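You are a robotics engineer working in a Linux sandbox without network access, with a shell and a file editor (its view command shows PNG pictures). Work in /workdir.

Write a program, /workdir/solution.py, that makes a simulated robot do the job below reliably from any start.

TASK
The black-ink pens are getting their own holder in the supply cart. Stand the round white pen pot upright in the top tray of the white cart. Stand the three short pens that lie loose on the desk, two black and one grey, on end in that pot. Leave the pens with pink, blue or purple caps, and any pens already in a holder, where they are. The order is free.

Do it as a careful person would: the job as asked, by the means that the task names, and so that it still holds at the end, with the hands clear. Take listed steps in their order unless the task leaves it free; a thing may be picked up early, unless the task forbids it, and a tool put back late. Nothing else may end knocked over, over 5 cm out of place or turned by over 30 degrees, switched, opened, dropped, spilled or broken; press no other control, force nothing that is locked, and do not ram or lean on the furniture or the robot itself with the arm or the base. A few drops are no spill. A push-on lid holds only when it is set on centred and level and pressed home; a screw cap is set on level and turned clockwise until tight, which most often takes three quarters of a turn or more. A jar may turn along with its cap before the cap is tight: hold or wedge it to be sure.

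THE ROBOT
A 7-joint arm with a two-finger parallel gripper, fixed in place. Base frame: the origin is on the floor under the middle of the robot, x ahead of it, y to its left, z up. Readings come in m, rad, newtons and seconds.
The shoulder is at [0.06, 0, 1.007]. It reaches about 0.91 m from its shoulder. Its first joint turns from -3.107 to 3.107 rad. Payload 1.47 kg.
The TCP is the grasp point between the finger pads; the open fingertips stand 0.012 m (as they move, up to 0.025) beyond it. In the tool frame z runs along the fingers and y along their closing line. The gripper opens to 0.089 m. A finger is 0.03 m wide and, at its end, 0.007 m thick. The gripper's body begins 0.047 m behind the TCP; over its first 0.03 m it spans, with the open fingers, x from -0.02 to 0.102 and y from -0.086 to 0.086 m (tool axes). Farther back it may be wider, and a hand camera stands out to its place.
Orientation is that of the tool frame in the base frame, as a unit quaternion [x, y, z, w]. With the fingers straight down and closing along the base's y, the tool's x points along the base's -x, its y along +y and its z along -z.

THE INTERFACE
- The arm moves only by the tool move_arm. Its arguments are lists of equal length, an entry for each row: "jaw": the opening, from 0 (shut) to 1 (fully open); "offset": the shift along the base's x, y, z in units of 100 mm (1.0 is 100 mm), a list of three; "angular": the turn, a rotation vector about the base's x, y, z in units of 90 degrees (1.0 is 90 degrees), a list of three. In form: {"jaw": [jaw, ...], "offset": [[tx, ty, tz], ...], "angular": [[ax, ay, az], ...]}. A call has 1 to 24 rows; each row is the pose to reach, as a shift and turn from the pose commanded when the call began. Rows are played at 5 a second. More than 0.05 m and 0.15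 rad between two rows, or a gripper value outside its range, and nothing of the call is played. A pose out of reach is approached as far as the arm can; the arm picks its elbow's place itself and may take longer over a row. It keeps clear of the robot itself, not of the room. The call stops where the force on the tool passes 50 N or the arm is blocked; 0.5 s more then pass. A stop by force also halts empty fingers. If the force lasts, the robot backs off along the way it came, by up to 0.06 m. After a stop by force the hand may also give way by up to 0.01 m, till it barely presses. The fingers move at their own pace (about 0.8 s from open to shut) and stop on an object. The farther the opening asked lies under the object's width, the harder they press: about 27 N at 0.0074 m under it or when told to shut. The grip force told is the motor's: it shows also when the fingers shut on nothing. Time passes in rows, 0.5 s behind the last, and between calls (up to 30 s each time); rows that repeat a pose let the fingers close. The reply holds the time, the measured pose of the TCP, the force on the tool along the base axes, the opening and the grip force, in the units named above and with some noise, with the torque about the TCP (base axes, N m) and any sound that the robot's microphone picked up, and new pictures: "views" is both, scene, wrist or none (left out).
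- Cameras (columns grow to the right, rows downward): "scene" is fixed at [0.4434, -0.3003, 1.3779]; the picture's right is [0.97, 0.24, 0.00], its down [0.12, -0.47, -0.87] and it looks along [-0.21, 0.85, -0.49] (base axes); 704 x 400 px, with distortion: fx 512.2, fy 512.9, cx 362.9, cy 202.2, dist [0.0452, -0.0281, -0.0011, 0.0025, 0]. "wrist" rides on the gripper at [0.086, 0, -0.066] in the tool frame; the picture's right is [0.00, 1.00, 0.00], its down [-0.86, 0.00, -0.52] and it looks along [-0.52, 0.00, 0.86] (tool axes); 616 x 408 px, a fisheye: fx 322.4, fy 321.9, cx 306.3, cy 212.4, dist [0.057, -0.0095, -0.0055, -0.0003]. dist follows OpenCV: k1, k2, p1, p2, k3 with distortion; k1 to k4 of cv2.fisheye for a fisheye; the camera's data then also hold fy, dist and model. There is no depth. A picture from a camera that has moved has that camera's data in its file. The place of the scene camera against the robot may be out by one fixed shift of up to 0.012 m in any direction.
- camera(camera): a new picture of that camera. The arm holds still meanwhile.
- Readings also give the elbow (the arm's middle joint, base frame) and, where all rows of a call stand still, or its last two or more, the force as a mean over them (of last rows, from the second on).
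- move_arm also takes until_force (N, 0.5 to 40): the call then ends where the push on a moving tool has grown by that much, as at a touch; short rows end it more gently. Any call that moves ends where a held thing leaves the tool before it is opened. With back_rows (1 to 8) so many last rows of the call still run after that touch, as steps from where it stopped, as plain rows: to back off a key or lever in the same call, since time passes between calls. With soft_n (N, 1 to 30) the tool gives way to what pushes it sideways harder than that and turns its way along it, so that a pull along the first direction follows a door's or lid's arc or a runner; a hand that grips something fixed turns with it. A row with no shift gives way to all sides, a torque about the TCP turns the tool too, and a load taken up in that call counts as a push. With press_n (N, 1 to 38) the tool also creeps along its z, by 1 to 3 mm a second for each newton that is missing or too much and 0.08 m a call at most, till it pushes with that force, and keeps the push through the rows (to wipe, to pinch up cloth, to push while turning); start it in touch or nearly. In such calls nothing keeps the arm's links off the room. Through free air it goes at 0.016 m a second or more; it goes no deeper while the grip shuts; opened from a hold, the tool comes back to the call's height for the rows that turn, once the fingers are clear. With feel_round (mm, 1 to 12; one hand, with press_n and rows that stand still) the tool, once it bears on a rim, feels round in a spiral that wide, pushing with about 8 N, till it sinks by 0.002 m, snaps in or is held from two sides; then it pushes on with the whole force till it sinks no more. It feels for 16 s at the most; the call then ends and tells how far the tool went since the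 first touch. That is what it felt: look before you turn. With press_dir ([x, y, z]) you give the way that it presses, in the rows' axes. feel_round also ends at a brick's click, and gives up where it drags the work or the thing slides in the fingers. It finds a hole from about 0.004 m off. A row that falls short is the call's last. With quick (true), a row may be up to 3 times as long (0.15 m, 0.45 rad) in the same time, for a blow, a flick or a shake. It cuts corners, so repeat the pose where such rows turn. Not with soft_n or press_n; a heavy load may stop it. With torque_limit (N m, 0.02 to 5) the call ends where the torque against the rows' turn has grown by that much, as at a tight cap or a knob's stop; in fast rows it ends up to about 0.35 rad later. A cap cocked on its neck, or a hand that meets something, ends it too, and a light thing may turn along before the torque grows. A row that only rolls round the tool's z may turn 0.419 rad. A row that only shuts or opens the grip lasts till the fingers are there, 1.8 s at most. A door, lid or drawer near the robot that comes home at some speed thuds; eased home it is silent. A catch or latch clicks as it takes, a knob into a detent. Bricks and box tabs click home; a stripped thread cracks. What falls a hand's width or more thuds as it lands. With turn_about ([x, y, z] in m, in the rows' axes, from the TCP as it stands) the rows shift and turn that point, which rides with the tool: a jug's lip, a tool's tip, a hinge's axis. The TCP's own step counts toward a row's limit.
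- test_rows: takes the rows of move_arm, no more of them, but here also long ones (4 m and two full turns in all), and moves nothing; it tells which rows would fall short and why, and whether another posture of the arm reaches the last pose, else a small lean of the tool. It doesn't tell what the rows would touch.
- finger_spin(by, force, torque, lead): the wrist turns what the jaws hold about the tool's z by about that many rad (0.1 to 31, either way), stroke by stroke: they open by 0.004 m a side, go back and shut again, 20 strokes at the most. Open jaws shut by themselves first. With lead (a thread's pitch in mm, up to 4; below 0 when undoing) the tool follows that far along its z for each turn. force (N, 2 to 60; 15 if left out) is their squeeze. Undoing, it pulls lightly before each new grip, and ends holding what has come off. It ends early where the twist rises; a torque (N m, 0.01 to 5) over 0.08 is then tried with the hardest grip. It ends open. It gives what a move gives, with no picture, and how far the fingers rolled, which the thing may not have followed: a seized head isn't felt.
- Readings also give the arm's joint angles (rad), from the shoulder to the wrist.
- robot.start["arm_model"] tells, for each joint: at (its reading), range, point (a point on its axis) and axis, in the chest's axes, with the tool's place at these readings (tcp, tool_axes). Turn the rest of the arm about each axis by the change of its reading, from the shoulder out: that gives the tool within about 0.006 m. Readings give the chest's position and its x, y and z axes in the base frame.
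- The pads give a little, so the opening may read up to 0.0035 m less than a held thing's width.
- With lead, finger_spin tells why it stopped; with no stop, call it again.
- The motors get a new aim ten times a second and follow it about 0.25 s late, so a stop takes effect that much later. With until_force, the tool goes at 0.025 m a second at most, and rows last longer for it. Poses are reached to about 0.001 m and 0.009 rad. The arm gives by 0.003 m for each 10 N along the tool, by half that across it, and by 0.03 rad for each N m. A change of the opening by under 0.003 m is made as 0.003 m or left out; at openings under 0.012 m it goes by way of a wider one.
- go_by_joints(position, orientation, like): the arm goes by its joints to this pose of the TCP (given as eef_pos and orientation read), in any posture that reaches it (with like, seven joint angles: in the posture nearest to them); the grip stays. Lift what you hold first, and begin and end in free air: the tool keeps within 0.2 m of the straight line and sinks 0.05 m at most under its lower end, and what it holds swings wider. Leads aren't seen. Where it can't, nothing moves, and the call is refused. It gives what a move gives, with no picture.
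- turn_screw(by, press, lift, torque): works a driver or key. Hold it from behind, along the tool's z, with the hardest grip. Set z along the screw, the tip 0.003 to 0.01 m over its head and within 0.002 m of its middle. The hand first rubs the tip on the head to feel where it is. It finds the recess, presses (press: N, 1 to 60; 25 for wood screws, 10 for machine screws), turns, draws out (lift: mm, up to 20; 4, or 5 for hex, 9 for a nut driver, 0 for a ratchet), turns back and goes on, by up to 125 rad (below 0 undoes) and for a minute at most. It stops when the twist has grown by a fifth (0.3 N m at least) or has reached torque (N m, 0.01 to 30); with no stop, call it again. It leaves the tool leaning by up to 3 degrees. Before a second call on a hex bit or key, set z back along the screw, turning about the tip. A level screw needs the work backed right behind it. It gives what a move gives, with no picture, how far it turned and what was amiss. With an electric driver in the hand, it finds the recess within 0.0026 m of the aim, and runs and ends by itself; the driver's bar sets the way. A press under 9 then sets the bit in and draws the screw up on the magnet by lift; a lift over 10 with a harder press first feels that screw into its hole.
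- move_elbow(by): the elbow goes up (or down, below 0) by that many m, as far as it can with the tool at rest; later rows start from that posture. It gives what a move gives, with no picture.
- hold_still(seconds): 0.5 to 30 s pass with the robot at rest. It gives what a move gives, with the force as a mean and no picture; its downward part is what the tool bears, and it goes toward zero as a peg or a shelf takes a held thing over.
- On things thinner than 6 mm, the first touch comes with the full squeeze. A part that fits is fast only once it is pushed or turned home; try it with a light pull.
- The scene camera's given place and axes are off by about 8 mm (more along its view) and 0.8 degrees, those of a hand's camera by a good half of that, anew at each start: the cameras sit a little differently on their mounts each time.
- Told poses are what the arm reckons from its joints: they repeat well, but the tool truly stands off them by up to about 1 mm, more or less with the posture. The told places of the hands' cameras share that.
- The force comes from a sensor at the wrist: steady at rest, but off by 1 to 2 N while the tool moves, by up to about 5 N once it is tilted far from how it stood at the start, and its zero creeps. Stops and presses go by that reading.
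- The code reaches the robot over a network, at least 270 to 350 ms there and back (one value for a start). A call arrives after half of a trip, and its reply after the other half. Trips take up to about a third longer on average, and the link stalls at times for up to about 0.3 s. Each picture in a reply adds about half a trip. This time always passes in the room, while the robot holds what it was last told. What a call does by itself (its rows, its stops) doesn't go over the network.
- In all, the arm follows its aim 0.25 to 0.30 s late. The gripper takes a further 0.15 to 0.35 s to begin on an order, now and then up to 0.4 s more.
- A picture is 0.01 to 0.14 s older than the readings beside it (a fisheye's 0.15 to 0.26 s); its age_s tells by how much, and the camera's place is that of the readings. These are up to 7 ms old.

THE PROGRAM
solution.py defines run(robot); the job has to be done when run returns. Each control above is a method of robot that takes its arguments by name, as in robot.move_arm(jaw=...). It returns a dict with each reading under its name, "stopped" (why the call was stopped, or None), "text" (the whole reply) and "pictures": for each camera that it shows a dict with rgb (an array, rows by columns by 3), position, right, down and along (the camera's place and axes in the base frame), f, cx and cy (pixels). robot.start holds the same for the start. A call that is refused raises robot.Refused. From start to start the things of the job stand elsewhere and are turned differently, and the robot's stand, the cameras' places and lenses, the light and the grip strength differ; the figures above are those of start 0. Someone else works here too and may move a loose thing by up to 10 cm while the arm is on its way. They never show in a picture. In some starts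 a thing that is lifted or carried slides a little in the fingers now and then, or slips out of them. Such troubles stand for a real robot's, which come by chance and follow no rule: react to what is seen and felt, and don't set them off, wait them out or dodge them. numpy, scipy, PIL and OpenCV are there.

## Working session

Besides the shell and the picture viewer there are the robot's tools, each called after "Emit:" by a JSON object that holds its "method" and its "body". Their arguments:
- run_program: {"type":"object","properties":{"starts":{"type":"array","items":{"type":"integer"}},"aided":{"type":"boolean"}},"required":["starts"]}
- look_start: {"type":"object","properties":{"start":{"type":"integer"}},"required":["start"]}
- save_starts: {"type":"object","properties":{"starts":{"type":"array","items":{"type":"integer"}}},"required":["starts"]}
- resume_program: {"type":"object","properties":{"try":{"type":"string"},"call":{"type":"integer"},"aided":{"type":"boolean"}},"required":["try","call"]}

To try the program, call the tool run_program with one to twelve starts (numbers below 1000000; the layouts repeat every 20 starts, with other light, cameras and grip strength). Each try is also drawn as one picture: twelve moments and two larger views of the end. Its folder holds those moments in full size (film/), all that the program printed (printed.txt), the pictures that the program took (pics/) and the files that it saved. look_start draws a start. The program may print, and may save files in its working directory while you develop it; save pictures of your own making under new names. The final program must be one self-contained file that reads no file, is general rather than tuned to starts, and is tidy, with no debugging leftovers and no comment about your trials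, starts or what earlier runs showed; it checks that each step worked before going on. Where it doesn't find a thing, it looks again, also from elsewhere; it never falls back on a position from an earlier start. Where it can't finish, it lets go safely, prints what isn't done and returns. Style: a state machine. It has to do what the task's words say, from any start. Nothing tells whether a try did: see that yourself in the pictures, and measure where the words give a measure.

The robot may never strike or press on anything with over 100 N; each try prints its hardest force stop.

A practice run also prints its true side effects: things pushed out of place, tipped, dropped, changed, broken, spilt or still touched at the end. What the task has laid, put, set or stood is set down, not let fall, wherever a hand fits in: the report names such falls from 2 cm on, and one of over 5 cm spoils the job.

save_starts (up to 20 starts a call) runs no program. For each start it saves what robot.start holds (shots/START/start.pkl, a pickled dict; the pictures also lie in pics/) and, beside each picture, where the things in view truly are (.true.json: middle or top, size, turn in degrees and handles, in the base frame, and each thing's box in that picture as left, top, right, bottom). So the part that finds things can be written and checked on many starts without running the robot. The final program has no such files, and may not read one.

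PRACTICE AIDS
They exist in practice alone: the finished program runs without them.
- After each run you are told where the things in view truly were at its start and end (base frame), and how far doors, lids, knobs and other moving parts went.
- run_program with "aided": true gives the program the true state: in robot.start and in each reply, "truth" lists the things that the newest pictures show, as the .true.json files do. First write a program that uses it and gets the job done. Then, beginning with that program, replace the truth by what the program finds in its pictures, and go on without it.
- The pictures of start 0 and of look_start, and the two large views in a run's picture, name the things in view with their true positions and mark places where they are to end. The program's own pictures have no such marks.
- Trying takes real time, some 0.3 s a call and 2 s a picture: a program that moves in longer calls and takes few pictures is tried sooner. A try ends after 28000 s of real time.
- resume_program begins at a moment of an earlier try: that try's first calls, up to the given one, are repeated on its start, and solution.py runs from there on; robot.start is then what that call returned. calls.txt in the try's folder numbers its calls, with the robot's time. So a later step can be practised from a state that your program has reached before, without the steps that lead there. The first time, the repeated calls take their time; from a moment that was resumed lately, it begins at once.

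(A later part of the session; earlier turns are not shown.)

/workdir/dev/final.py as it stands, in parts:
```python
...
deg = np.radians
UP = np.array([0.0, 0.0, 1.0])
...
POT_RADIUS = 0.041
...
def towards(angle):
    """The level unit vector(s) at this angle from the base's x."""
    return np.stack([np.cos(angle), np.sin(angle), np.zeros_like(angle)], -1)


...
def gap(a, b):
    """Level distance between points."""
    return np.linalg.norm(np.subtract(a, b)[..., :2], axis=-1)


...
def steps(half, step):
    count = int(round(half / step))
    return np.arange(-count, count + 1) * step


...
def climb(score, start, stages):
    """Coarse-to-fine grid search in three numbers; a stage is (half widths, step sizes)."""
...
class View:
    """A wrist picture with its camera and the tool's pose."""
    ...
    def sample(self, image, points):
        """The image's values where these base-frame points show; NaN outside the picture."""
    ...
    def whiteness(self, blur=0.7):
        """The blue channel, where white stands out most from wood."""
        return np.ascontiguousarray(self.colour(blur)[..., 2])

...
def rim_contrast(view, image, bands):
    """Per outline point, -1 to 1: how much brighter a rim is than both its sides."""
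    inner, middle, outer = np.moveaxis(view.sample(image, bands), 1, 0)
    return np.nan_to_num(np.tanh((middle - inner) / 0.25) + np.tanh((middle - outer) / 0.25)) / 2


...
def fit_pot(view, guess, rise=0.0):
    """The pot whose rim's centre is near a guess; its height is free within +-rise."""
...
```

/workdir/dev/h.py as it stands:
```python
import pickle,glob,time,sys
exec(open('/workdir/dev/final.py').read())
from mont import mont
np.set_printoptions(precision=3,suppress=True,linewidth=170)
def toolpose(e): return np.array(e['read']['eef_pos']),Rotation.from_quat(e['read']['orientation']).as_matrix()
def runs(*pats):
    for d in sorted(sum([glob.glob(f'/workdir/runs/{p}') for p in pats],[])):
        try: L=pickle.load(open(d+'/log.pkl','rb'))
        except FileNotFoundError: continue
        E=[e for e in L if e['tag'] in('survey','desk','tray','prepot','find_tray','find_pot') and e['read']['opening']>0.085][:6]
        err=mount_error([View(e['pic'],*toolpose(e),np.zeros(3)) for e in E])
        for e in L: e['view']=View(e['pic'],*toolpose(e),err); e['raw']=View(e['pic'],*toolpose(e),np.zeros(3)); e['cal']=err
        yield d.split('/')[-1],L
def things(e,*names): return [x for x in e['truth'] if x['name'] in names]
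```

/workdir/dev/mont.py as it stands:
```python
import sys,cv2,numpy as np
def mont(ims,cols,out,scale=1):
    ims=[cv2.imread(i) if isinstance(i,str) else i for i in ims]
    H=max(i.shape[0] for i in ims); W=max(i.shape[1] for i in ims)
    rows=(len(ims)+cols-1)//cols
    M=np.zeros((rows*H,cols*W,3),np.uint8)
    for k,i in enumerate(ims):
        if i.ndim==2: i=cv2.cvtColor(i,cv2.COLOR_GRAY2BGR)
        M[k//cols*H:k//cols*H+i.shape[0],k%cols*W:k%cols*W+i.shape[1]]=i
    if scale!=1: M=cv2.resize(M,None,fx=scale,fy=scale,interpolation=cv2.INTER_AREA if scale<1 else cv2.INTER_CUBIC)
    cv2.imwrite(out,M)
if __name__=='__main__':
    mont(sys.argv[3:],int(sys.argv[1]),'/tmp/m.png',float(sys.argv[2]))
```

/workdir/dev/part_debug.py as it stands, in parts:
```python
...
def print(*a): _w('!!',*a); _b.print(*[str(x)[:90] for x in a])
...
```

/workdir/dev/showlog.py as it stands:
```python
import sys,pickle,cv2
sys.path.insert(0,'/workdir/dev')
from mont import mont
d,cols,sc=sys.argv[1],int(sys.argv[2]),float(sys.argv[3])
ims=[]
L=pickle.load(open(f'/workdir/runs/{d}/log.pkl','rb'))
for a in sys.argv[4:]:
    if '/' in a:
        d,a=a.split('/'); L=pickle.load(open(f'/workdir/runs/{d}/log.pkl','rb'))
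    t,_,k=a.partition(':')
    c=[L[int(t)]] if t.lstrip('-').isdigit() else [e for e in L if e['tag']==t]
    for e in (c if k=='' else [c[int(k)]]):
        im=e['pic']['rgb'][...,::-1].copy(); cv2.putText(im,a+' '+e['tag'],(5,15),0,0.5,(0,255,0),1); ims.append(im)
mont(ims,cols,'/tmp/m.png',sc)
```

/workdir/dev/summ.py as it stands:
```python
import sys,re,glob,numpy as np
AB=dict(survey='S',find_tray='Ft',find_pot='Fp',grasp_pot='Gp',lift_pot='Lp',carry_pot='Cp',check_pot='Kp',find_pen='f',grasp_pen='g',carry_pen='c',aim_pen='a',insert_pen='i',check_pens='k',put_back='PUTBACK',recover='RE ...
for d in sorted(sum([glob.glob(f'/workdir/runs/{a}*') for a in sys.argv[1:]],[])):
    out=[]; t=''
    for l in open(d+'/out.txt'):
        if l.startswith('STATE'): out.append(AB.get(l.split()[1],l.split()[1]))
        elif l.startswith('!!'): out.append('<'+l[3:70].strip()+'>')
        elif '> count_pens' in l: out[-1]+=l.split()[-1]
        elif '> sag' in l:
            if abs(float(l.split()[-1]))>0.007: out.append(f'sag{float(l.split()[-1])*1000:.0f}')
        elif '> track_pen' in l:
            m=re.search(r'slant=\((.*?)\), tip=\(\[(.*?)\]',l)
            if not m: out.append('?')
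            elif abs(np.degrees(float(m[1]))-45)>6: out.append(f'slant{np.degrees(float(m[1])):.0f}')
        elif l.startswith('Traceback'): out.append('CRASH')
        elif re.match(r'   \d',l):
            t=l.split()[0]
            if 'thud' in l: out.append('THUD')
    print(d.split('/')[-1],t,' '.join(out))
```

```bash
cd /workdir/dev && python summ.py 009; grep -n -A400 'STATE grasp_pot' ../runs/009_start39/out.txt | cut -c1-190 | head -70
```

```text
009_start20 284.5 S Ft Fp Gp Lp Cp Kp f g c a i k1 f g c a i k2 f g c a i k3 <The pot stands in the top tray with the three pens in it.>
009_start21 292.7 S Ft Fp Gp Gp Lp Cp Kp f g c a i k1 f g c a i k2 f g c a i k3 <The pot stands in the top tray with the three pens in it.>
009_start22 288.2 S Ft Fp Gp Lp Cp Kp f g c a i k1 f g c a slant37 i slant37 k2 f g c a i k3 <The pot stands in the top tray with the three pens in it.>
009_start23 293.2 S Ft Fp Gp Lp Cp Kp f g c a i k1 f g c a i k2 f g c a i k3 <The pot stands in the top tray with the three pens in it.>
009_start24 295.2 S <by_joints refused Pose(tcp=array([-0.2188,  0.4151,  1.15  ]), head> <by_joints refused Pose(tcp=array([-0.2188,  0.4151,  1.15  ]), head> Ft Fp Gp Gp Lp Cp Kp f g c a i k1 f g c a i k2 f g c a i k3 <The pot stands in the top tray with the three pens in it.>
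009_start30 288.8 S Ft Fp Gp Gp Lp Cp Kp f g c a i k1 f g c a i k2 f g c a i k3 <The pot stands in the top tray with the three pens in it.>
009_start36 277.9 S Ft Fp Gp Lp Cp Kp f g c a i k1 f g c a i k2 f g c a i k3 <The pot stands in the top tray with the three pens in it.>
009_start38 615.1 S Ft Fp Gp Gp Lp sag42 <The pot slid in the fingers; taking it anew.> PUTBACK Gp Lp sag42 <The pot slid in the fingers; taking it anew.> PUTBACK sag42 Gp Lp sag42 <The pot slid in the fingers; taking it anew.> PUTBACK sag41 Gp Lp sag42 <The pot slid in the fingers; taking it anew.> PUTBACK Gp Lp Cp sag43 sag43 sag43 <CARRY_POT: the pot found no floor where one should be> RECOVER PUTBACK Gp Lp sag40 <The pot slid in the fingers; taking it anew.> PUTBACK sag40 Gp Lp sag40 <The pot slid in the fingers; taking it anew.> PUTBACK sag40 Gp Lp Cp sag42 sag42 sag42 <CARRY_POT: the pot found no floor where one should be> RECOVER PUTBACK Gp Lp sag40 <The pot slid in the fingers; taking it anew.> PUTBACK sag40 Gp Lp sag40 <The pot slid in the fingers; taking it anew.> PUTBACK sag40 Gp Lp Cp sag40 sag40 sag40 <CARRY_POT: the pot found no floor where one should be> RECOVER PUTBACK sag41 Gp Lp sag41 <The pot slid in the fingers; taking it anew.> PUTBACK sag41 Gp Lp sag40 <The pot slid in the fingers; taking it anew.> PUTBACK sag40 <Not finished: the step GRASP_POT keeps failing.> <The pot does not stand in the tray.> <3 of the 3 pens do not stand in the pot.>
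009_start39 379.3 S Ft Fp Gp Lp sag22 <The pot slid in the fingers; taking it anew.> PUTBACK sag22 sag18 sag47 <PUT_BACK: the pot found no floor where one should be> RECOVER PUTBACK sag21 sag12 sag12 <PUT_BACK: the pot found no floor where one should be> RECOVER PUTBACK sag23 sag21 sag21 <PUT_BACK: the pot found no floor where one should be> RECOVER PUTBACK sag36 sag36 sag22 <PUT_BACK: the pot found no floor where one should be> RECOVER PUTBACK sag21 sag46 sag21 <PUT_BACK: the pot found no floor where one should be> RECOVER PUTBACK sag18 sag19 sag36 <PUT_BACK: the pot found no floor where one should be> RECOVER PUTBACK sag21 sag21 sag20 <PUT_BACK: the pot found no floor where one should be> RECOVER PUTBACK sag22 sag22 sag21 <PUT_BACK: the pot found no floor where one should be> RECOVER PUTBACK sag20 sag36 sag22 <PUT_BACK: the pot found no floor where one should be> RECOVER PUTBACK sag22 sag23 sag22 <PUT_BACK: the pot found no floor where one should be> RECOVER PUTBACK sag20 sag20 sag20 <PUT_BACK: the pot found no floor where one should be> RECOVER PUTBACK sag22 sag20 sag22 <PUT_BACK: the pot found no floor where one should be> RECOVER PUTBACK sag36 sag36 sag22 <PUT_BACK: the pot found no floor where one should be> RECOVER PUTBACK sag36 sag30 sag36 <PUT_BACK: the pot found no floor where one should be> RECOVER PUTBACK sag22 sag23 sag22 <Not finished: the step PUT_BACK keeps failing.> <The pot does not stand in the tray.> <3 of the 3 pens do not stand in the pot.>
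57:STATE grasp_pot
58-   75.9 [0.4862 0.2274 0.9041] [28. 24.] F [0.4, 0.8, 0.1] op 0.0889 [ 0.47 -0.08  0.02  2.5   0.01  0.3  -0.01]  
59-   77.0 [0.4863 0.2275 0.9045] [28. 24.] F [0.4, 0.7, 0.0] op 0.0889 [ 0.47 -0.09  0.02  2.5   0.01  0.3  -0.01]  
60-      see 15 pen pot [0.508, 0.237, 0.809] 87.0 0 tool [-17.8   2.   96.8]
61-      see 15 drawing pen [0.5, 0.362, 0.766] 0.0 90 tool [  11.8 -111.8  157.5]
62-    > find_pot_on_desk 15 Pot(rim=([0.5076, 0.2368, 0.858 ]), score=(0.91011024))
63-   79.0 [0.5079 0.2371 0.8966] [28. -0.] F [0.1, -0.1, 0.3] op 0.0889 [ 0.46  0.2   0.02  2.   -0.01  0.94  0.01]  
64-   83.5 [0.5078 0.2367 0.8158] [28. -0.] F [0.0, -0.2, 1.1] op 0.0889 [ 0.46  0.33  0.03  2.08 -0.01  0.73  0.01]  
65-   85.4 [0.5085 0.2368 0.8186] [28.  0.] F [0.0, -0.9, 5.2] op 0.0839 [ 0.46  0.32  0.03  2.08 -0.01  0.73  0.01]  
66-STATE lift_pot
67-   87.2 [0.5065 0.2364 0.853 ] [28. -0.] F [0.1, -0.1, -1.0] op 0.0815 [ 0.46  0.26  0.03  2.06 -0.01  0.83  0.01]  
68-   88.3 [0.5065 0.2363 0.8527] [28. -0.] F [0.1, -0.1, -0.8] op 0.0815 [ 0.46  0.26  0.03  2.06 -0.01  0.83  0.01]  
69-      see 16 pen pot [0.506, 0.236, 0.841] 87.0 1 tool [-0.5  0.  11.7]
70-      see 16 drawing pen [0.5, 0.362, 0.766] 0.0 90 tool [  53.2 -114.3   86.4]
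71-      see 16 drawing pen [0.58, 0.392, 0.766] 0.0 90 tool [ 137.9 -103.6   86. ]
72-    > sag 0.022
73-!! The pot slid in the fingers; taking it anew.
74-STATE put_back
75-   89.7 [0.5065 0.2363 0.8527] [28. -0.] F [0.1, -0.1, -0.9] op 0.0815 [ 0.46  0.26  0.03  2.06 -0.01  0.83  0.01]  
76-      see 17 pen pot [0.506, 0.236, 0.841] 87.0 1 tool [-0.5  0.  11.7]
77-      see 17 drawing pen [0.5, 0.362, 0.766] 0.0 90 tool [  53.2 -114.3   86.4]
78-      see 17 drawing pen [0.58, 0.392, 0.766] 0.0 90 tool [ 137.9 -103.6   86. ]
79-    > sag 0.022
80-   91.4 [0.5067 0.2366 0.8486] [28. -0.] F [-0.1, -0.3, -0.7] op 0.0815 [ 0.46  0.27  0.03  2.06 -0.01  0.82  0.01]  
81-   94.3 [0.5065 0.2363 0.8327] [28. -0.] F [0.1, -0.2, -0.8] op 0.0815 [ 0.45  0.3   0.03  2.08 -0.    0.77  0.  ]  
82-   95.4 [0.5066 0.2363 0.8328] [28. -0.] F [0.1, -0.1, -0.6] op 0.0815 [ 0.45  0.3   0.03  2.08 -0.    0.77  0.  ]  
83-      see 18 pen pot [0.506, 0.237, 0.821] 87.0 0 tool [-0.2 -0.8 11.8]
84-      see 18 drawing pen [0.5, 0.362, 0.766] 0.0 90 tool [  52.8 -114.    67.2]
85-      see 18 drawing pen [0.58, 0.392, 0.766] 0.0 90 tool [ 137.6 -103.3   67.1]
86-    > sag 0.018
87-   97.4 [0.5059 0.236  0.8446] [28. -0.] F [0.1, -0.3, -0.8] op 0.0815 [ 0.46  0.28  0.03  2.06 -0.01  0.81  0.01]  
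88-   100.1 [0.5074 0.2365 0.8295] [28.  0.] F [0.2, -0.2, -0.8] op 0.0815 [ 0.45  0.3   0.03  2.08 -0.01  0.75  0.01]  
89-   101.1 [0.5071 0.2363 0.8291] [28.  0.] F [-0.1, -0.1, -0.9] op 0.0815 [ 0.45  0.3   0.03  2.08 -0.01  0.75  0.01]  
90-      see 19 pen pot [0.507, 0.237, 0.817] 87.0 0 tool [ 0.2 -0.7 12.1]
91-      see 19 drawing pen [0.5, 0.362, 0.766] 0.0 90 tool [  52.  -114.5   63.4]
92-      see 19 drawing pen [0.58, 0.392, 0.766] 0.0 90 tool [ 136.8 -103.7   63.8]
93-    > sag 0.047
94-   104.3 [0.5072 0.2365 0.8729] [28.  0.] F [0.0, -0.2, -1.0] op 0.0815 [ 0.45  0.23  0.04  2.04 -0.01  0.87  0.  ]  
95-   107.0 [0.5068 0.2363 0.8576] [28.  0.] F [0.1, -0.1, -0.9] op 0.0815 [ 0.45  0.25  0.04  2.06 -0.02  0.83  0.02]  
96-!! PUT_BACK: the pot found no floor where one should be
97-STATE recover
98-   108.0 [0.5067 0.2362 0.8572] [28.  0.] F [0.2, -0.1, -0.9] op 0.0815 [ 0.45  0.25  0.04  2.06 -0.02  0.83  0.02]  
99-      see 20 pen pot [0.507, 0.236, 0.845] 87.0 0 tool [ 0.2  0.2 12.2]
100-      see 20 drawing pen [0.5, 0.362, 0.766] 0.0 90 tool [  52.6 -115.    90.5]
101-      see 20 drawing pen [0.58, 0.392, 0.766] 0.0 90 tool [ 137.4 -104.3   90.6]
102-STATE put_back
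103-   109.2 [0.5067 0.2363 0.8573] [28.  0.] F [0.0, -0.2, -0.9] op 0.0815 [ 0.45  0.25  0.04  2.06 -0.02  0.83  0.02]  
104-      see 21 pen pot [0.507, 0.236, 0.845] 87.0 0 tool [ 0.1  0.3 12.3]
105-      see 21 drawing pen [0.5, 0.362, 0.766] 0.0 90 tool [  52.6 -114.9   90.6]
106-      see 21 drawing pen [0.58, 0.392, 0.766] 0.0 90 tool [ 137.4 -104.2   90.7]
107-    > sag 0.021
108-   111.0 [0.5071 0.2362 0.8474] [28.  0.] F [0.0, -0.2, -0.8] op 0.0815 [ 0.45  0.27  0.04  2.07 -0.01  0.8   0.01]  
109-   113.6 [0.5066 0.2363 0.832 ] [28.  0.] F [0.1, -0.2, -0.9] op 0.0815 [ 0.45  0.3   0.04  2.08 -0.01  0.76  0.01]  
110-   114.7 [0.5065 0.2363 0.8317] [28.  0.] F [0.0, -0.3, -1.0] op 0.0815 [ 0.45  0.3   0.04  2.08 -0.01  0.76  0.01]  
111-      see 22 pen pot [0.506, 0.236, 0.82] 87.0 0 tool [-0.6  0.  11.7]
112-      see 22 drawing pen [0.5, 0.362, 0.766] 0.0 90 tool [  52.6 -114.2   66. ]
113-      see 22 drawing pen [0.58, 0.392, 0.766] 0.0 90 tool [ 137.4 -103.4   66.2]
114-    > sag 0.012
115-   116.5 [0.5063 0.2361 0.8387] [28.  0.] F [-0.1, -0.1, -1.1] op 0.0815 [ 0.45  0.28  0.04  2.08 -0.01  0.78  0.01]  
116-   119.4 [0.5064 0.2363 0.8224] [28.  0.] F [-0.1, -0.1, -0.9] op 0.0815 [ 0.45  0.31  0.04  2.09 -0.01  0.74  0.01]  
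117-   120.4 [0.5066 0.2364 0.8227] [28.  0.] F [-0.1, -0.1, -0.9] op 0.0815 [ 0.45  0.31  0.04  2.09 -0.01  0.74  0.01]  
118-      see 23 pen pot [0.506, 0.236, 0.811] 87.0 0 tool [-0.7  0.1 11.7]
119-      see 23 drawing pen [0.5, 0.362, 0.766] 0.0 90 tool [  52.5 -114.1   57. ]
120-      see 23 drawing pen [0.58, 0.392, 0.766] 0.0 90 tool [ 137.3 -103.4   57.2]
121-    > sag 0.0125
122-   122.6 [0.5064 0.2366 0.8387] [28.  0.] F [0.0, -0.2, -1.0] op 0.0815 [ 0.45  0.28  0.04  2.07 -0.02  0.78  0.02]  
123-   125.2 [0.5068 0.2359 0.8237] [28.  0.] F [0.1, -0.2, -0.8] op 0.0815 [ 0.45  0.31  0.04  2.09 -0.02  0.74  0.01]  
124-!! PUT_BACK: the pot found no floor where one should be
125-STATE recover
126-   126.3 [0.507  0.236  0.8239] [28.  0.] F [0.1, -0.2, -0.6] op 0.0815 [ 0.45  0.31  0.04  2.09 -0.01  0.74  0.01]  
```

```bash
cd /workdir/dev && grep -n -A400 'STATE grasp_pot' ../runs/009_start38/out.txt | sed -e 's/\[[-0-9. ]*\] *$//' | cut -c1-170 | head -130
```

```text
27:STATE grasp_pot
28-   32.3 [0.6472 0.172  0.9055] [16. 24.] F [-0.4, 0.3, 1.1] op 0.0889 
29-   33.4 [0.647  0.172  0.9055] [16. 24.] F [-0.5, 0.5, 0.9] op 0.0889 
30-      see 6 pen pot [0.641, 0.104, 0.809] 14.0 0 tool 
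31-    > find_pot_on_desk 6 Pot(rim=([0.6413, 0.1039, 0.858 ]), score=(0.59406984))
32:STATE grasp_pot
33-   35.4 [0.6171 0.0993 0.9047] [10. 24.] F [-0.3, 0.5, 0.6] op 0.0889 
34-   36.5 [0.6171 0.0993 0.9047] [10. 24.] F [-0.7, 0.4, 0.7] op 0.0889 
35-      see 7 pen pot [0.641, 0.104, 0.809] 14.0 0 tool 
36-    > find_pot_on_desk 7 Pot(rim=([0.6412, 0.1041, 0.858 ]), score=(0.8319695))
37-   38.8 [0.6413 0.104  0.896 ] [10. -0.] F [-1.0, -0.6, 0.2] op 0.0889 
38-   43.2 [0.6414 0.1042 0.8161] [10. -0.] F [-0.3, -0.4, 0.3] op 0.0889 
39-   45.1 [0.6425 0.1043 0.8192] [10.  0.] F [-1.3, -0.2, 4.2] op 0.0832 
40-STATE lift_pot
41-   47.0 [0.6398 0.1044 0.8533] [10. -0.] F [-0.3, 0.2, -0.8] op 0.0809 
42-   48.1 [0.6396 0.1043 0.8529] [10. -0.] F [-0.3, 0.3, -0.7] op 0.0809 
43-      see 8 pen pot [0.639, 0.105, 0.84] 14.0 0 tool 
44-      see 8 drawing pen [0.539, -0.027, 0.766] -45.0 90 tool 
45-      see 8 drawing pen [0.617, -0.062, 0.766] -45.0 90 tool 
46-    > sag 0.0015
47-   50.9 [0.6414 0.104  0.9835] [11. -0.] F [-0.7, -0.5, -0.4] op 0.0809 
48-   52.0 [0.6413 0.1039 0.9832] [11. -0.] F [-0.6, -0.6, -0.5] op 0.0809 
49-      see 9 pen pot [0.641, 0.104, 0.971] 14.0 0 tool 
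50-    > sag 0.042
51-!! The pot slid in the fingers; taking it anew.
52-STATE put_back
53-   53.5 [0.6413 0.1039 0.9832] [11. -0.] F [-0.7, -0.5, -0.6] op 0.0809 
54-      see 10 pen pot [0.641, 0.104, 0.971] 14.0 0 tool 
55-    > sag -0.001
56-   56.3 [0.6416 0.1038 0.8579] [11. -0.] F [-0.3, -0.6, -0.3] op 0.0809 
57-   58.9 [0.6412 0.1035 0.8265] [11.  0.] F [-0.5, -0.2, -0.9] op 0.0809 
58-   60.8 [0.6415 0.1035 0.8215] [11.  0.] F [-0.4, -0.6, 0.9] op 0.0809 [ 0.18  0.56 -0.    1.7   0.    0.88 -0.01] stopped in row 5: the force on the tool changed by a
59-   62.7 [0.6415 0.1036 0.8215] [11.  0.] F [-0.5, -0.5, 0.6] op 0.0889 
60-   65.0 [0.641  0.1036 0.9016] [11.  0.] F [-1.0, -0.1, 0.1] op 0.0889 
61:STATE grasp_pot
62-   67.0 [0.6163 0.1003 0.9053] [10. 24.] F [-0.8, 0.0, 1.3] op 0.0889 
63-   68.2 [0.6166 0.1003 0.9053] [10. 24.] F [-0.6, -0.1, 1.5] op 0.0889 
64-      see 11 pen pot [0.641, 0.104, 0.809] 14.0 0 tool 
65-    > find_pot_on_desk 11 Pot(rim=([0.6408, 0.1043, 0.858 ]), score=(0.8246902))
66-   70.3 [0.6413 0.1048 0.8955] [10.  0.] F [-0.5, -0.8, 0.5] op 0.0889 
67-   74.7 [0.6405 0.104  0.816 ] [10. -0.] F [-1.0, -0.2, 0.3] op 0.0889 
68-   76.7 [0.6418 0.104  0.8193] [11.  0.] F [-1.3, -0.3, 4.4] op 0.0836 
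69-STATE lift_pot
70-   78.7 [0.6397 0.1044 0.8528] [10. -0.] F [-0.6, -0.1, -0.7] op 0.0813 
71-   79.8 [0.6396 0.1043 0.8526] [10. -0.] F [-0.7, -0.4, -0.6] op 0.0813 
72-      see 12 pen pot [0.639, 0.105, 0.84] 15.0 0 tool 
73-      see 12 drawing pen [0.539, -0.027, 0.766] -45.0 90 tool 
74-      see 12 drawing pen [0.617, -0.062, 0.766] -45.0 90 tool 
75-    > sag 0.001
76-   82.7 [0.6411 0.1039 0.9832] [10. -0.] F [-0.4, -0.6, -0.2] op 0.0813 
77-   83.8 [0.6412 0.104  0.9833] [10. -0.] F [-0.6, -0.7, -0.2] op 0.0813 
78-      see 13 pen pot [0.641, 0.105, 0.971] 15.0 0 tool 
79-    > sag 0.0415
80-!! The pot slid in the fingers; taking it anew.
81-STATE put_back
82-   85.3 [0.6412 0.104  0.9833] [10. -0.] F [-0.2, -0.6, -0.5] op 0.0813 
83-      see 14 pen pot [0.641, 0.105, 0.971] 15.0 0 tool 
84-    > sag 0.042
85-   87.7 [0.6416 0.104  0.9014] [10. -0.] F [-0.5, -0.3, -0.6] op 0.0813 
86-   90.2 [0.6404 0.1043 0.8693] [10. -0.] F [-0.4, -0.3, -0.7] op 0.0813 
87-   93.2 [0.6415 0.104  0.8535] [10. -0.] F [-0.4, -0.9, -0.1] op 0.0813 
88-   94.4 [0.6415 0.104  0.8534] [10. -0.] F [-0.3, -0.9, -0.1] op 0.0813 
89-      see 15 pen pot [0.641, 0.105, 0.841] 15.0 0 tool 
90-      see 15 drawing pen [0.539, -0.027, 0.766] -45.0 90 tool 
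91-      see 15 drawing pen [0.617, -0.062, 0.766] -45.0 90 tool 
92-    > sag -0.0005
93-   97.0 [0.6419 0.104  0.826 ] [10. -0.] F [-0.2, -0.7, -0.3] op 0.0813 
94-   99.0 [0.642  0.1034 0.8215] [10. -0.] F [-0.1, -0.6, 0.9] op 0.0813 [ 0.17  0.56  0.    1.7  -0.    0.88  0.  ] stopped in row 5: the force on the tool changed by a
95-   101.1 [0.642  0.1034 0.8215] [10. -0.] F [-0.3, -0.6, 0.7] op 0.0889 
96-   103.4 [0.6412 0.1042 0.9011] [10. -0.] F [-0.5, -0.4, 0.5] op 0.0889 
97:STATE grasp_pot
98-   105.3 [0.6175 0.0996 0.9053] [10. 24.] F [-0.6, 0.2, 1.3] op 0.0889 
99-   106.4 [0.6174 0.0997 0.9052] [10. 24.] F [-0.7, 0.1, 1.4] op 0.0889 
100-      see 16 pen pot [0.641, 0.104, 0.809] 15.0 0 tool 
101-    > find_pot_on_desk 16 Pot(rim=([0.6411, 0.1039, 0.858 ]), score=(0.83326864))
102-   108.6 [0.641  0.1038 0.8962] [10.  0.] F [-0.6, -0.5, 0.4] op 0.0889 
103-   113.2 [0.6408 0.1038 0.8157] [10.  0.] F [0.1, -0.5, 1.7] op 0.0889 
104-   115.1 [0.6423 0.1043 0.8195] [10.  0.] F [-0.2, -1.1, 4.7] op 0.0828 
105-STATE lift_pot
106-   117.0 [0.6391 0.1037 0.8524] [10. -0.] F [-0.2, -0.6, -0.2] op 0.0813 
107-   118.2 [0.639  0.1036 0.852 ] [10. -0.] F [-0.3, -0.5, -0.2] op 0.0813 
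108-      see 17 pen pot [0.639, 0.104, 0.84] 16.0 1 tool 
109-      see 17 drawing pen [0.539, -0.027, 0.766] -45.0 90 tool 
110-      see 17 drawing pen [0.617, -0.062, 0.766] -45.0 90 tool 
111-    > sag 0.0035
112-   121.0 [0.6416 0.104  0.9835] [10. -0.] F [-0.8, -0.6, -0.1] op 0.0813 
113-   122.1 [0.6415 0.1039 0.9833] [10. -0.] F [-0.5, -0.7, -0.3] op 0.0813 
114-      see 18 pen pot [0.641, 0.105, 0.971] 15.0 0 tool 
115-    > sag 0.0415
116-!! The pot slid in the fingers; taking it anew.
117-STATE put_back
118-   123.5 [0.6415 0.1039 0.9833] [10. -0.] F [-0.7, -0.6, 0.1] op 0.0813 
119-      see 19 pen pot [0.641, 0.105, 0.971] 15.0 0 tool 
120-    > sag 0.041
121-   126.1 [0.6421 0.1043 0.9004] [10.  0.] F [-0.3, -0.8, -0.5] op 0.0813 
122-   128.6 [0.6408 0.1037 0.8687] [10.  0.] F [-0.5, -0.2, 0.2] op 0.0813 
123-   131.5 [0.6419 0.1036 0.8524] [10. -0.] F [-0.2, -0.5, -0.4] op 0.0813 
124-   132.6 [0.642  0.1036 0.8526] [10. -0.] F [0.0, -0.6, 0.0] op 0.0813 
125-      see 20 pen pot [0.641, 0.104, 0.841] 15.0 0 tool 
126-      see 20 drawing pen [0.539, -0.027, 0.766] -45.0 90 tool 
127-      see 20 drawing pen [0.617, -0.062, 0.766] -45.0 90 tool 
128-    > sag 0.0
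129-   135.1 [0.6418 0.1037 0.8271] [10. -0.] F [-0.4, -0.2, -0.5] op 0.0813 
130-   137.1 [0.6424 0.1037 0.8213] [10. -0.] F [-0.3, -0.5, 1.2] op 0.0813 [ 0.16  0.57  0.02  1.69 -0.01  0.89  0.01] stopped in row 6: the force on the tool changed by
131-   139.0 [0.6424 0.1037 0.8213] [10. -0.] F [-0.1, -0.5, 0.9] op 0.0889 
132-   141.3 [0.6416 0.1031 0.9009] [10. -0.] F [-0.3, -0.2, 0.9] op 0.0889 
133:STATE grasp_pot
134-   143.2 [0.6177 0.0998 0.9049] [10. 24.] F [-0.1, -0.1, 1.7] op 0.0889 
135-   144.3 [0.6178 0.1    0.905 ] [10. 24.] F [-0.4, 0.0, 1.7] op 0.0889 
136-      see 21 pen pot [0.642, 0.104, 0.809] 15.0 0 tool 
137-    > find_pot_on_desk 21 Pot(rim=([0.6417, 0.1045, 0.858 ]), score=(0.81106406))
138-   146.5 [0.6409 0.1044 0.8964] [10. -0.] F [-0.1, -0.1, 0.4] op 0.0889 
139-   151.0 [0.6422 0.1046 0.8161] [10.  0.] F [-0.4, -0.6, 0.6] op 0.0889 
140-   152.9 [0.6428 0.1046 0.8193] [10.  0.] F [0.2, -0.9, 4.3] op 0.0832 
141-STATE lift_pot
142-   154.8 [0.6411 0.1043 0.8533] [10. -0.] F [-0.3, -0.7, -0.5] op 0.0813 
143-   155.9 [0.641  0.1043 0.853 ] [10. -0.] F [-0.1, -0.2, -0.2] op 0.0813 
144-      see 22 pen pot [0.64, 0.105, 0.841] 15.0 1 tool 
145-      see 22 drawing pen [0.539, -0.027, 0.766] -45.0 90 tool 
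146-      see 22 drawing pen [0.617, -0.062, 0.766] -45.0 90 tool 
147-    > sag 0.0005
148-   158.8 [0.6422 0.1052 0.9828] [10. -0.] F [-0.6, -0.3, 0.0] op 0.0813 
149-   159.9 [0.6421 0.105  0.9827] [10. -0.] F [-0.7, -0.2, 0.1] op 0.0813 
150-      see 23 pen pot [0.642, 0.106, 0.971] 15.0 0 tool 
151-    > sag 0.0415
152-!! The pot slid in the fingers; taking it anew.
153-STATE put_back
154-   161.3 [0.6421 0.105  0.9827] [10. -0.] F [-0.6, -0.6, 0.0] op 0.0813 
155-      see 24 pen pot [0.642, 0.106, 0.971] 15.0 0 tool 
156-    > sag -0.0005
```

```bash
cd /workdir/dev && python showlog.py 009_start38 2 1.0 8 9 009_start39/16 20
```

```text
(no output)
```

View /tmp/m.png

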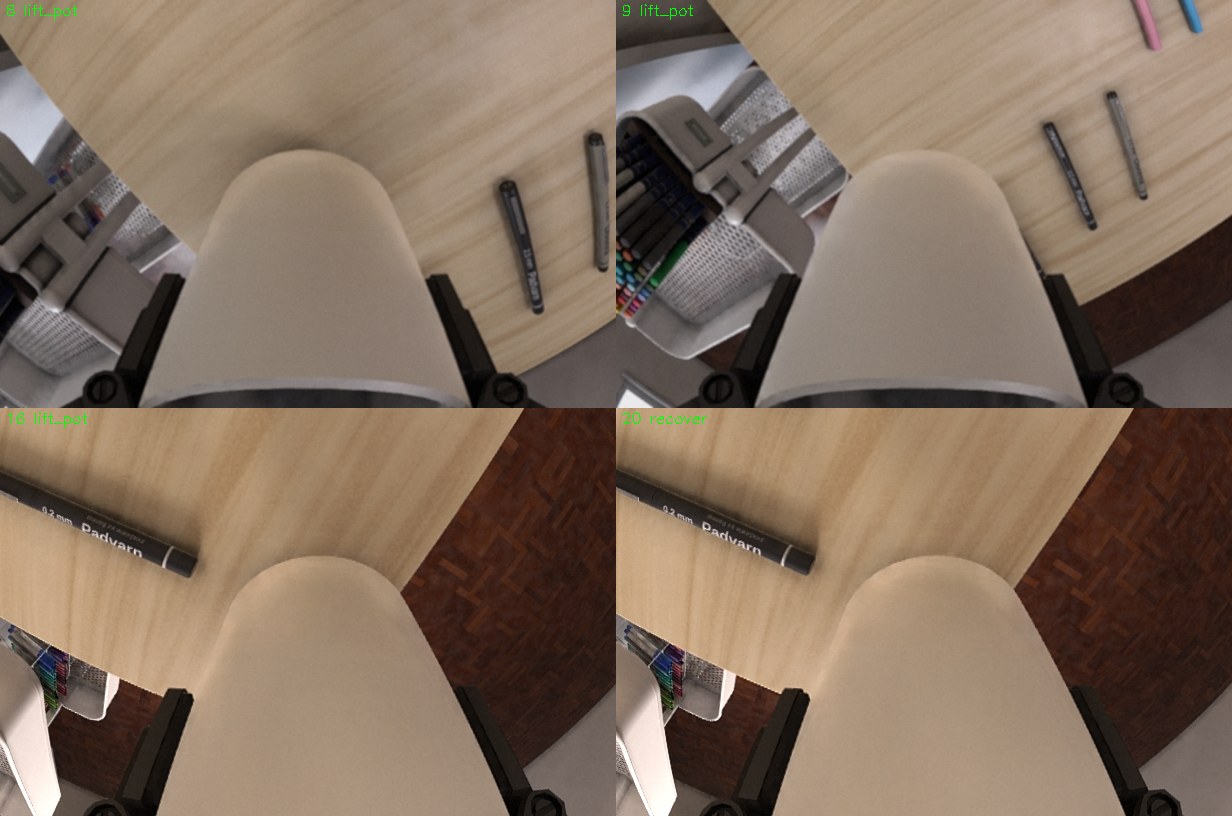

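```bash
cd /workdir/dev && cat > t11.py <<'EOF'
from h import *
import pickle
D=[]
for name,L in runs('00[3-9]_*'):
    ref=None
    for e in L:
        p=things(e,'pen pot')
        if not p or not 0.078<e['read']['opening']<0.0855: continue
        v=e['view']; p=p[0]
        if p['tilt']>10: continue
        rim=np.array(p['centre'])+[0,0,0.049]
        if gap(rim,v.tcp)>0.02: continue
        tilt=np.arctan2(v.frame[2,0],-v.frame[2,2])
        nominal=v.tcp+(0.042-POT_RADIUS*np.sin(tilt))/np.cos(tilt)*UP
        if sum(d[0]==name for d in D)>7: continue
        D.append((name,e['pic'],v.tcp,v.frame,v.mount_error,tilt,nominal,rim))
pickle.dump(D,open('/tmp/sag.pkl','wb'))
print(len(D))
for d in D: print(d[0],round(np.degrees(d[5])),((d[6]-d[7])*1000).round(0), round(d[1]['f']),end=' | ')
EOF
python t11.py | cut -c1-6000
```

```text
143
003_start0 38 [ 1.  1. 29.] 322 | 003_start0 38 [ 1.  1. 29.] 322 | 003_start0 38 [-1.  2. 29.] 322 | 004_start1 38 [0. 0. 4.] 322 | 004_start1 38 [-0.  1.  4.] 322 | 004_start1 38 [-0. -1.  4.] 322 | 004_start1 38 [-1. -1.  3.] 322 | 004_start17 38 [-0. -0.  4.] 322 | 004_start17 38 [ 0. -0.  5.] 322 | 004_start17 38 [0. 0. 4.] 322 | 004_start17 38 [0. 0. 5.] 322 | 004_start2 38 [ 1. -1.  3.] 322 | 004_start2 38 [-1.  0.  5.] 322 | 004_start2 38 [-1. -0.  4.] 322 | 004_start2 38 [-0. -0.  5.] 322 | 004_start5 48 [-1.  0.  1.] 322 | 004_start5 48 [-0.  0.  1.] 322 | 004_start5 48 [-2. -0.  1.] 322 | 004_start5 48 [-0. -0.  0.] 322 | 005_start0 28 [ 0. -0.  0.] 322 | 005_start0 28 [ 1.  0. 31.] 322 | 005_start0 28 [ 1.  1. 30.] 322 | 005_start0 28 [-0.  1. 31.] 322 | 005_start3 20 [-0.  1.  0.] 322 | 005_start3 20 [0. 1. 1.] 322 | 005_start3 20 [ 0. -1. -0.] 322 | 005_start3 20 [-0.  0.  0.] 322 | 005_start3 20 [0. 1. 0.] 322 | 005_start4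 28 [ 0.  0. -0.] 322 | 005_start4 28 [-1. -0. -1.] 322 | 005_start4 28 [-1.  1.  1.] 322 | 005_start4 28 [-0. -0.  1.] 322 | 005_start4 28 [0. 0. 0.] 322 | 005_start5 36 [-1. -0. -0.] 322 | 005_start5 36 [-1. -0. -0.] 322 | 005_start5 36 [-0. -0. -1.] 322 | 005_start5 36 [ 0. -1.  0.] 322 | 005_start5 36 [ 0. -1.  0.] 322 | 005_start6 36 [-1. -0.  1.] 322 | 005_start6 36 [-1. -1. -0.] 322 | 005_start6 36 [-1.  1.  0.] 322 | 005_start6 36 [-1. -1.  0.] 322 | 005_start6 36 [-1.  0.  1.] 322 | 005_start7 20 [-1. -0.  0.] 322 | 005_start7 20 [-1.  0. -0.] 322 | 005_start7 20 [-0.  0. -1.] 322 | 005_start7 20 [-0.  0. -0.] 322 | 005_start7 20 [ 0.  0. -0.] 322 | 005_start8 20 [ 0. -0.  0.] 322 | 005_start8 20 [0. 0. 0.] 322 | 005_start8 20 [0. 0. 0.] 322 | 005_start8 20 [ 0. -0. -0.] 322 | 005_start8 20 [-0. -1.  0.] 322 | 005_start9 20 [-1.  1.  0.] 322 | 005_start9 20 [-1.  1.  0.] 322 | 005_start9 20 [-1.  0.  0.] 322 | 005_start9 20 [-1. -1.  0.] 322 | 005_start9 20 [-1.  0.  1.] 322 | 006_start0 20 [-1. -2. 21.] 322 | 006_start0 20 [-1. -2. 21.] 322 | 006_start0 20 [-1. -1. -1.] 322 | 006_start0 20 [-1. -1. -0.] 322 | 006_start0 20 [ 1. -1.  0.] 322 | 006_start10 20 [-0. -0.  0.] 322 | 006_start10 20 [-1.  0.  1.] 322 | 006_start10 20 [-0. -0.  1.] 322 | 006_start11 36 [ 0.  1. -0.] 322 | 006_start12 28 [ 1.  2. 23.] 322 | 006_start12 28 [ 1.  2. 23.] 322 | 006_start12 28 [1. 0. 0.] 322 | 006_start12 28 [-0. -0.  1.] 322 | 006_start12 28 [-0.  1.  7.] 322 | 006_start12 28 [0. 1. 8.] 322 | 007_start10 6 [0. 1. 1.] 322 | 007_start10 6 [1. 1. 1.] 322 | 007_start10 6 [1. 1. 1.] 322 | 007_start10 6 [-0.  0.  1.] 322 | 007_start10 6 [1. 1. 1.] 322 | 007_start10 6 [1. 1. 1.] 322 | 007_start10 6 [-0. -0.  1.] 322 | 007_start10 6 [ 0. -1.  0.] 322 | 007_start12 12 [-0.  0.  1.]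 322 | 007_start12 12 [0. 0. 1.] 322 | 007_start12 12 [0. 0. 1.] 322 | 007_start12 12 [1. 0. 1.] 322 | 007_start12 12 [1. 1. 1.] 322 | 007_start12 12 [1. 1. 1.] 322 | 007_start12 12 [0. 0. 1.] 322 | 007_start12 12 [ 0.  1. 29.] 322 | 007_start13 0 [0. 1. 5.] 322 | 007_start13 0 [0. 0. 4.] 322 | 007_start13 0 [-1. -0.  4.] 322 | 007_start14 12 [-1. -0.  0.] 322 | 007_start14 12 [-1.  0.  0.] 322 | 008_start11 32 [-0.  1.  1.] 322 | 008_start11 32 [-1.  0.  0.] 322 | 008_start11 32 [-1.  0.  0.] 322 | 008_start12 16 [-0.  0.  0.] 322 | 008_start12 16 [ 0.  0. -0.] 322 | 008_start12 16 [0. 0. 0.] 322 | 008_start15 24 [ 1. -0. -0.] 322 | 008_start15 24 [1. 1. 0.] 322 | 008_start15 24 [ 1.  1. -0.] 322 | 008_start17 0 [ 1. -0.  3.] 322 | 008_start17 0 [ 0. -0.  3.] 322 | 008_start17 0 [-1.  1.  3.] 322 | 009_start20 20 [1. 0. 0.] 322 | 009_start20 20 [1. 0. 1.] 322 | 009_start20 20 [0. 1. 1.] 322 | 009_start21 0 [-1.  1.  3.] 322 | 009_start21 0 [0. 0. 3.] 322 | 009_start21 0 [ 0. -0.  3.] 322 | 009_start22 0 [0. 1. 4.] 322 | 009_start22 0 [-0.  1.  3.] 322 | 009_start22 0 [-1.  1.  4.] 322 | 009_start23 12 [-1. -0. -0.] 322 | 009_start23 12 [-1.  0.  1.] 322 | 009_start23 12 [-1. -1.  1.] 322 | 009_start24 20 [-0.  0. -1.] 322 | 009_start24 20 [-1. -0. -0.] 322 | 009_start24 20 [-0. -0. -0.] 322 | 009_start30 4 [1. 1. 2.] 322 | 009_start30 4 [0. 0. 2.] 322 | 009_start30 4 [-0.  1.  1.] 322 | 009_start36 4 [0. 0. 3.] 322 | 009_start36 4 [ 0. -0.  3.] 322 | 009_start36 4 [-1. -0.  3.] 322 | 009_start38 0 [ 1. -1.  6.] 322 | 009_start38 0 [ 0. -0.  5.] 322 | 009_start38 0 [ 0. -0.  5.] 322 | 009_start38 0 [ 1. -1.  6.] 322 | 009_start38 0 [ 0. -1.  5.] 322 | 009_start38 0 [ 0. -1.  5.] 322 | 009_start38 0 [ 0. -1.  6.] 322 | 009_start38 0 [ 0. -0.  5.] 322 | 009_start39 0 [0. 0.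 5.] 322 | 009_start39 0 [0. 0. 5.] 322 | 009_start39 0 [ 1. -1.  5.] 322 | 009_start39 0 [ 0. -1.  5.] 322 | 009_start39 0 [-0.  0.  5.] 322 | 009_start39 0 [-0.  0.  5.] 322 | 009_start39 0 [0. 0. 5.] 322 | 009_start39 0 [1. 0. 5.] 322 | 
```

```bash
cd /workdir/dev && cat > t12.py <<'EOF'
from h import *
import pickle
D=pickle.load(open('/tmp/sag.pkl','rb'))
def sag(view,rim,heading,half):
    arc=np.array([0.0366,0.0395,0.0424])[:,None,None]*towards(heading+deg(steps(half,4)))
    image=view.whiteness(0.6)
    def score(c):
        inner,middle,outer=np.moveaxis(view.sample(image,c[:,None,None]+arc),1,0)
        return np.nan_to_num(np.minimum(np.tanh((middle-inner)/0.25),1)).mean(1) if MODE==1 else rim_contrast(view,image,c[:,None,None]+arc).mean(1)
    b,s=climb(score,rim-0.02*UP,[((0.002,0.002,0.026),(0.001,0.001,0.001))])
    return rim[2]-b[2],s
for MODE in (0,1):
  for half in (50,):
    print('MODE',MODE,half)
    last=None
    for name,pic,tcp,fr,err,tilt,nom,rim in D:
        v=View(pic,tcp,fr,err); h=np.arctan2(fr[1,1],fr[0,1])+np.pi/2
        s,sc=sag(v,nom,h,half); t=nom[2]-rim[2]
        if (name,round(t*200))!=last or abs(s-t)>0.006: print(f"{name[2:].replace('_start','/')} {np.degrees(tilt):.0f}° {t*1000:.0f}>{s*1000:.0f} ({sc:.2f})",end=' | ')
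        last=(name,round(t*200))
    print()
EOF
python t12.py
```

```text
MODE 0 50
3/0 38° 29>20 (0.61) | 4/1 38° 4>5 (0.86) | 4/1 38° 3>-6 (0.93) | 4/17 38° 4>5 (0.83) | 4/17 38° 5>-3 (0.94) | 4/2 38° 3>3 (0.75) | 4/5 48° 1>-2 (0.81) | 5/0 28° 0>3 (0.81) | 5/0 28° 31>31 (0.95) | 5/0 28° 31>41 (0.73) | 5/3 20° 0>6 (0.66) | 5/4 28° -0>1 (0.94) | 5/4 28° 0>10 (0.92) | 5/5 36° -0>2 (0.89) | 5/5 36° 0>-6 (0.90) | 5/6 36° 1>3 (0.81) | 5/7 20° 0>1 (0.76) | 5/8 20° 0>3 (0.68) | 5/9 20° 0>1 (0.82) | 6/0 20° 21>17 (0.79) | 6/0 20° -1>2 (0.56) | 6/10 20° 0>1 (0.61) | 6/11 36° -0>0 (0.64) | 6/12 28° 23>25 (0.90) | 6/12 28° 0>-1 (0.69) | 6/12 28° 7>1 (0.76) | 6/12 28° 8>0 (0.83) | 7/10 6° 1>0 (0.57) | 7/12 12° 1>-2 (0.77) | 7/12 12° 29>23 (0.86) | 7/13 0° 5>2 (0.42) | 7/14 12° 0>-1 (0.85) | 8/11 32° 1>0 (0.53) | 8/12 16° 0>-3 (0.77) | 8/15 24° -0>1 (0.86) | 8/17 -0° 3>1 (0.68) | 9/20 20° 0>-3 (0.84) | 9/21 -0° 3>3 (0.85) | 9/22 -0° 4>4 (0.57) | 9/23 12° -0>-2 (0.89) | 9/24 20° -1>-3 (0.81) | 9/30 4° 2>2 (0.77) | 9/36 4° 3>1 (0.68) | 9/38 -0° 6>5 (0.70) | 9/39 -0° 5>24 (0.13) | 9/39 -0° 5>25 (0.13) | 9/39 -0° 5>24 (0.13) | 9/39 0° 5>23 (0.13) | 9/39 0° 5>12 (0.13) | 9/39 0° 5>12 (0.13) | 9/39 0° 5>23 (0.13) | 9/39 0° 5>23 (0.13) | 
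MODE 1 50
3/0 38° 29>46 (0.86) | 3/0 38° 29>46 (0.87) | 4/1 38° 4>3 (0.91) | 4/1 38° 4>46 (0.92) | 4/1 38° 3>11 (0.96) | 4/17 38° 4>5 (0.89) | 4/17 38° 4>12 (1.00) | 4/2 38° 3>-2 (0.86) | 4/2 38° 5>46 (0.84) | 4/5 48° 1>-2 (0.98) | 5/0 28° 0>46 (0.96) | 5/0 28° 31>34 (0.96) | 5/0 28° 30>46 (0.96) | 5/3 20° 0>13 (0.98) | 5/3 20° 1>13 (0.98) | 5/3 20° 0>12 (1.00) | 5/4 28° -0>46 (0.96) | 5/4 28° 1>46 (0.96) | 5/4 28° 1>19 (0.99) | 5/4 28° 0>46 (0.99) | 5/5 36° -0>4 (0.92) | 5/5 36° -0>7 (0.93) | 5/5 36° 0>46 (0.97) | 5/5 36° 0>44 (0.99) | 5/6 36° 1>-6 (0.87) | 5/6 36° 0>-6 (0.87) | 5/6 36° 1>12 (0.98) | 5/7 20° 0>16 (0.98) | 5/7 20° -0>8 (0.98) | 5/8 20° 0>8 (0.99) | 5/8 20° 0>13 (0.99) | 5/8 20° 0>8 (0.99) | 5/8 20° -0>11 (0.99) | 5/9 20° 0>10 (0.98) | 5/9 20° 0>9 (0.98) | 5/9 20° 0>9 (0.98) | 5/9 20° 0>9 (1.00) | 6/0 20° 21>38 (0.98) | 6/0 20° 21>38 (0.98) | 6/0 20° -1>0 (0.99) | 6/10 20° 0>11 (0.99) | 6/10 20° 1>9 (1.00) | 6/11 36° -0>0 (0.92) | 6/12 28° 23>25 (0.97) | 6/12 28° 0>13 (0.97) | 6/12 28° 1>14 (0.95) | 6/12 28° 7>10 (1.00) | 6/12 28° 8>10 (1.00) | 7/10 6° 1>2 (0.99) | 7/12 12° 1>3 (1.00) | 7/12 12° 29>34 (0.99) | 7/13 0° 5>4 (0.92) | 7/14 12° 0>4 (1.00) | 8/11 32° 1>46 (0.95) | 8/11 32° 0>46 (0.96) | 8/11 32° 0>16 (0.99) | 8/12 16° 0>2 (1.00) | 8/15 24° -0>6 (0.96) | 8/17 -0° 3>5 (0.99) | 9/20 20° 0>9 (1.00) | 9/20 20° 1>8 (1.00) | 9/21 -0° 3>6 (1.00) | 9/22 -0° 4>6 (1.00) | 9/23 12° -0>6 (1.00) | 9/24 20° -1>8 (1.00) | 9/30 4° 2>5 (1.00) | 9/36 4° 3>5 (0.99) | 9/38 -0° 6>6 (0.96) | 9/39 -0° 5>43 (0.04) | 9/39 -0° 5>39 (0.05) | 9/39 -0° 5>41 (0.04) | 9/39 0° 5>45 (0.04) | 9/39 0° 5>46 (0.05) | 9/39 0° 5>46 (0.05) | 9/39 0° 5>37 (0.04) | 9/39 0° 5>41 (0.04) | 
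```

```bash
cd /workdir/dev && cat > t12.py <<'EOF'
from h import *
import pickle
D=pickle.load(open('/tmp/sag.pkl','rb'))
def sag(view,rim,heading,half):
    arc=np.array([0.0366,0.0395,0.0424])[:,None,None]*towards(heading+deg(steps(half,4)))
    image=view.whiteness(0.6)
    def score(c):
        return rim_contrast(view,image,c[:,None,None]+arc).mean(1)
    b,s=climb(score,rim-0.02*UP,[((0.002,0.002,0.026),(0.001,0.001,0.001))])
    far,s2=(None,0)
    return rim[2]-b[2],s,score(rim-np.arange(0.018,0.046,0.001)[:,None]*UP).max()
for half in (70,80,90,100,120):
    R=[]
    for name,pic,tcp,fr,err,tilt,nom,rim in D:
        v=View(pic,tcp,fr,err); h=np.arctan2(fr[1,1],fr[0,1])+np.pi/2
        s,sc,f=sag(v,nom,h,half); t=nom[2]-rim[2]
        R.append((np.degrees(tilt),t*1000,s*1000,sc,name=='009_start39',f))
    R=np.array(R); ok=R[:,4]==0
    print(half,'max err',abs(R[ok,1]-R[ok,2]).max().round(1),'rms',np.std(R[ok,1]-R[ok,2]).round(1),'min score',R[ok,3].min().round(2),'min score sagged',R[ok&(R[:,1]>15),3].min().round(2),'39 max',R[~ok,3].max().round(2), 'false far at low tilt',R[(R[:,0]<10),5].max().round(2))
EOF
python t12.py
```

```text
70 max err 8.6 rms 2.3 min score 0.37 min score sagged 0.52 39 max 0.24 false far at low tilt 0.24
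80 max err 8.9 rms 2.1 min score 0.33 min score sagged 0.54 39 max 0.25 false far at low tilt 0.23
90 max err 9.9 rms 2.0 min score 0.3 min score sagged 0.54 39 max 0.24 false far at low tilt 0.23
100 max err 8.9 rms 1.9 min score 0.27 min score sagged 0.54 39 max 0.21 false far at low tilt 0.21
120 max err 6.8 rms 1.7 min score 0.22 min score sagged 0.46 39 max 0.17 false far at low tilt 0.17
```

```bash
cd /workdir/dev && cat > t13.py <<'EOF'
from h import *
import pickle
D=pickle.load(open('/tmp/sag.pkl','rb'))
R=[]
for name,pic,tcp,fr,err,tilt,nom,rim in D:
    v=View(pic,tcp,fr,err)
    p=fit_pot(v,nom-0.02*UP,0.026); t=nom[2]-rim[2]
    R.append((np.degrees(tilt),t*1000,(nom[2]-p.rim[2])*1000,p.score))
R=np.array(R); bad=abs(R[:,1]-R[:,2])>6
print(R[bad]); print(R[R[:,1]>15])
EOF
python t13.py
```

```text
[[20.104  0.118  6.5    0.32 ]
 [27.819  7.454 17.     0.333]
 [-0.01   5.307 45.     0.166]
 [-0.01   5.307 45.     0.169]
 [-0.25   4.879 32.     0.118]
 [-0.25   4.879 30.     0.121]
 [-0.056  4.84  24.     0.122]
 [ 0.25   4.922 47.5    0.113]
 [ 0.029  5.179 24.5    0.124]
 [ 0.029  5.279 24.     0.123]
 [ 0.139  4.601 49.     0.114]
 [ 0.139  4.601 16.5    0.141]]
[[37.778 29.161 30.5    0.44 ]
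 [37.778 28.761 30.     0.456]
 [37.964 29.182 28.5    0.413]
 [27.799 31.064 29.5    0.567]
 [27.799 29.764 29.     0.575]
 [28.056 31.141 31.5    0.489]
 [19.882 20.535 19.     0.495]
 [19.882 20.535 19.     0.496]
 [27.948 23.493 28.     0.485]
 [27.948 23.393 28.     0.491]
 [11.861 29.405 29.     0.55 ]]
```

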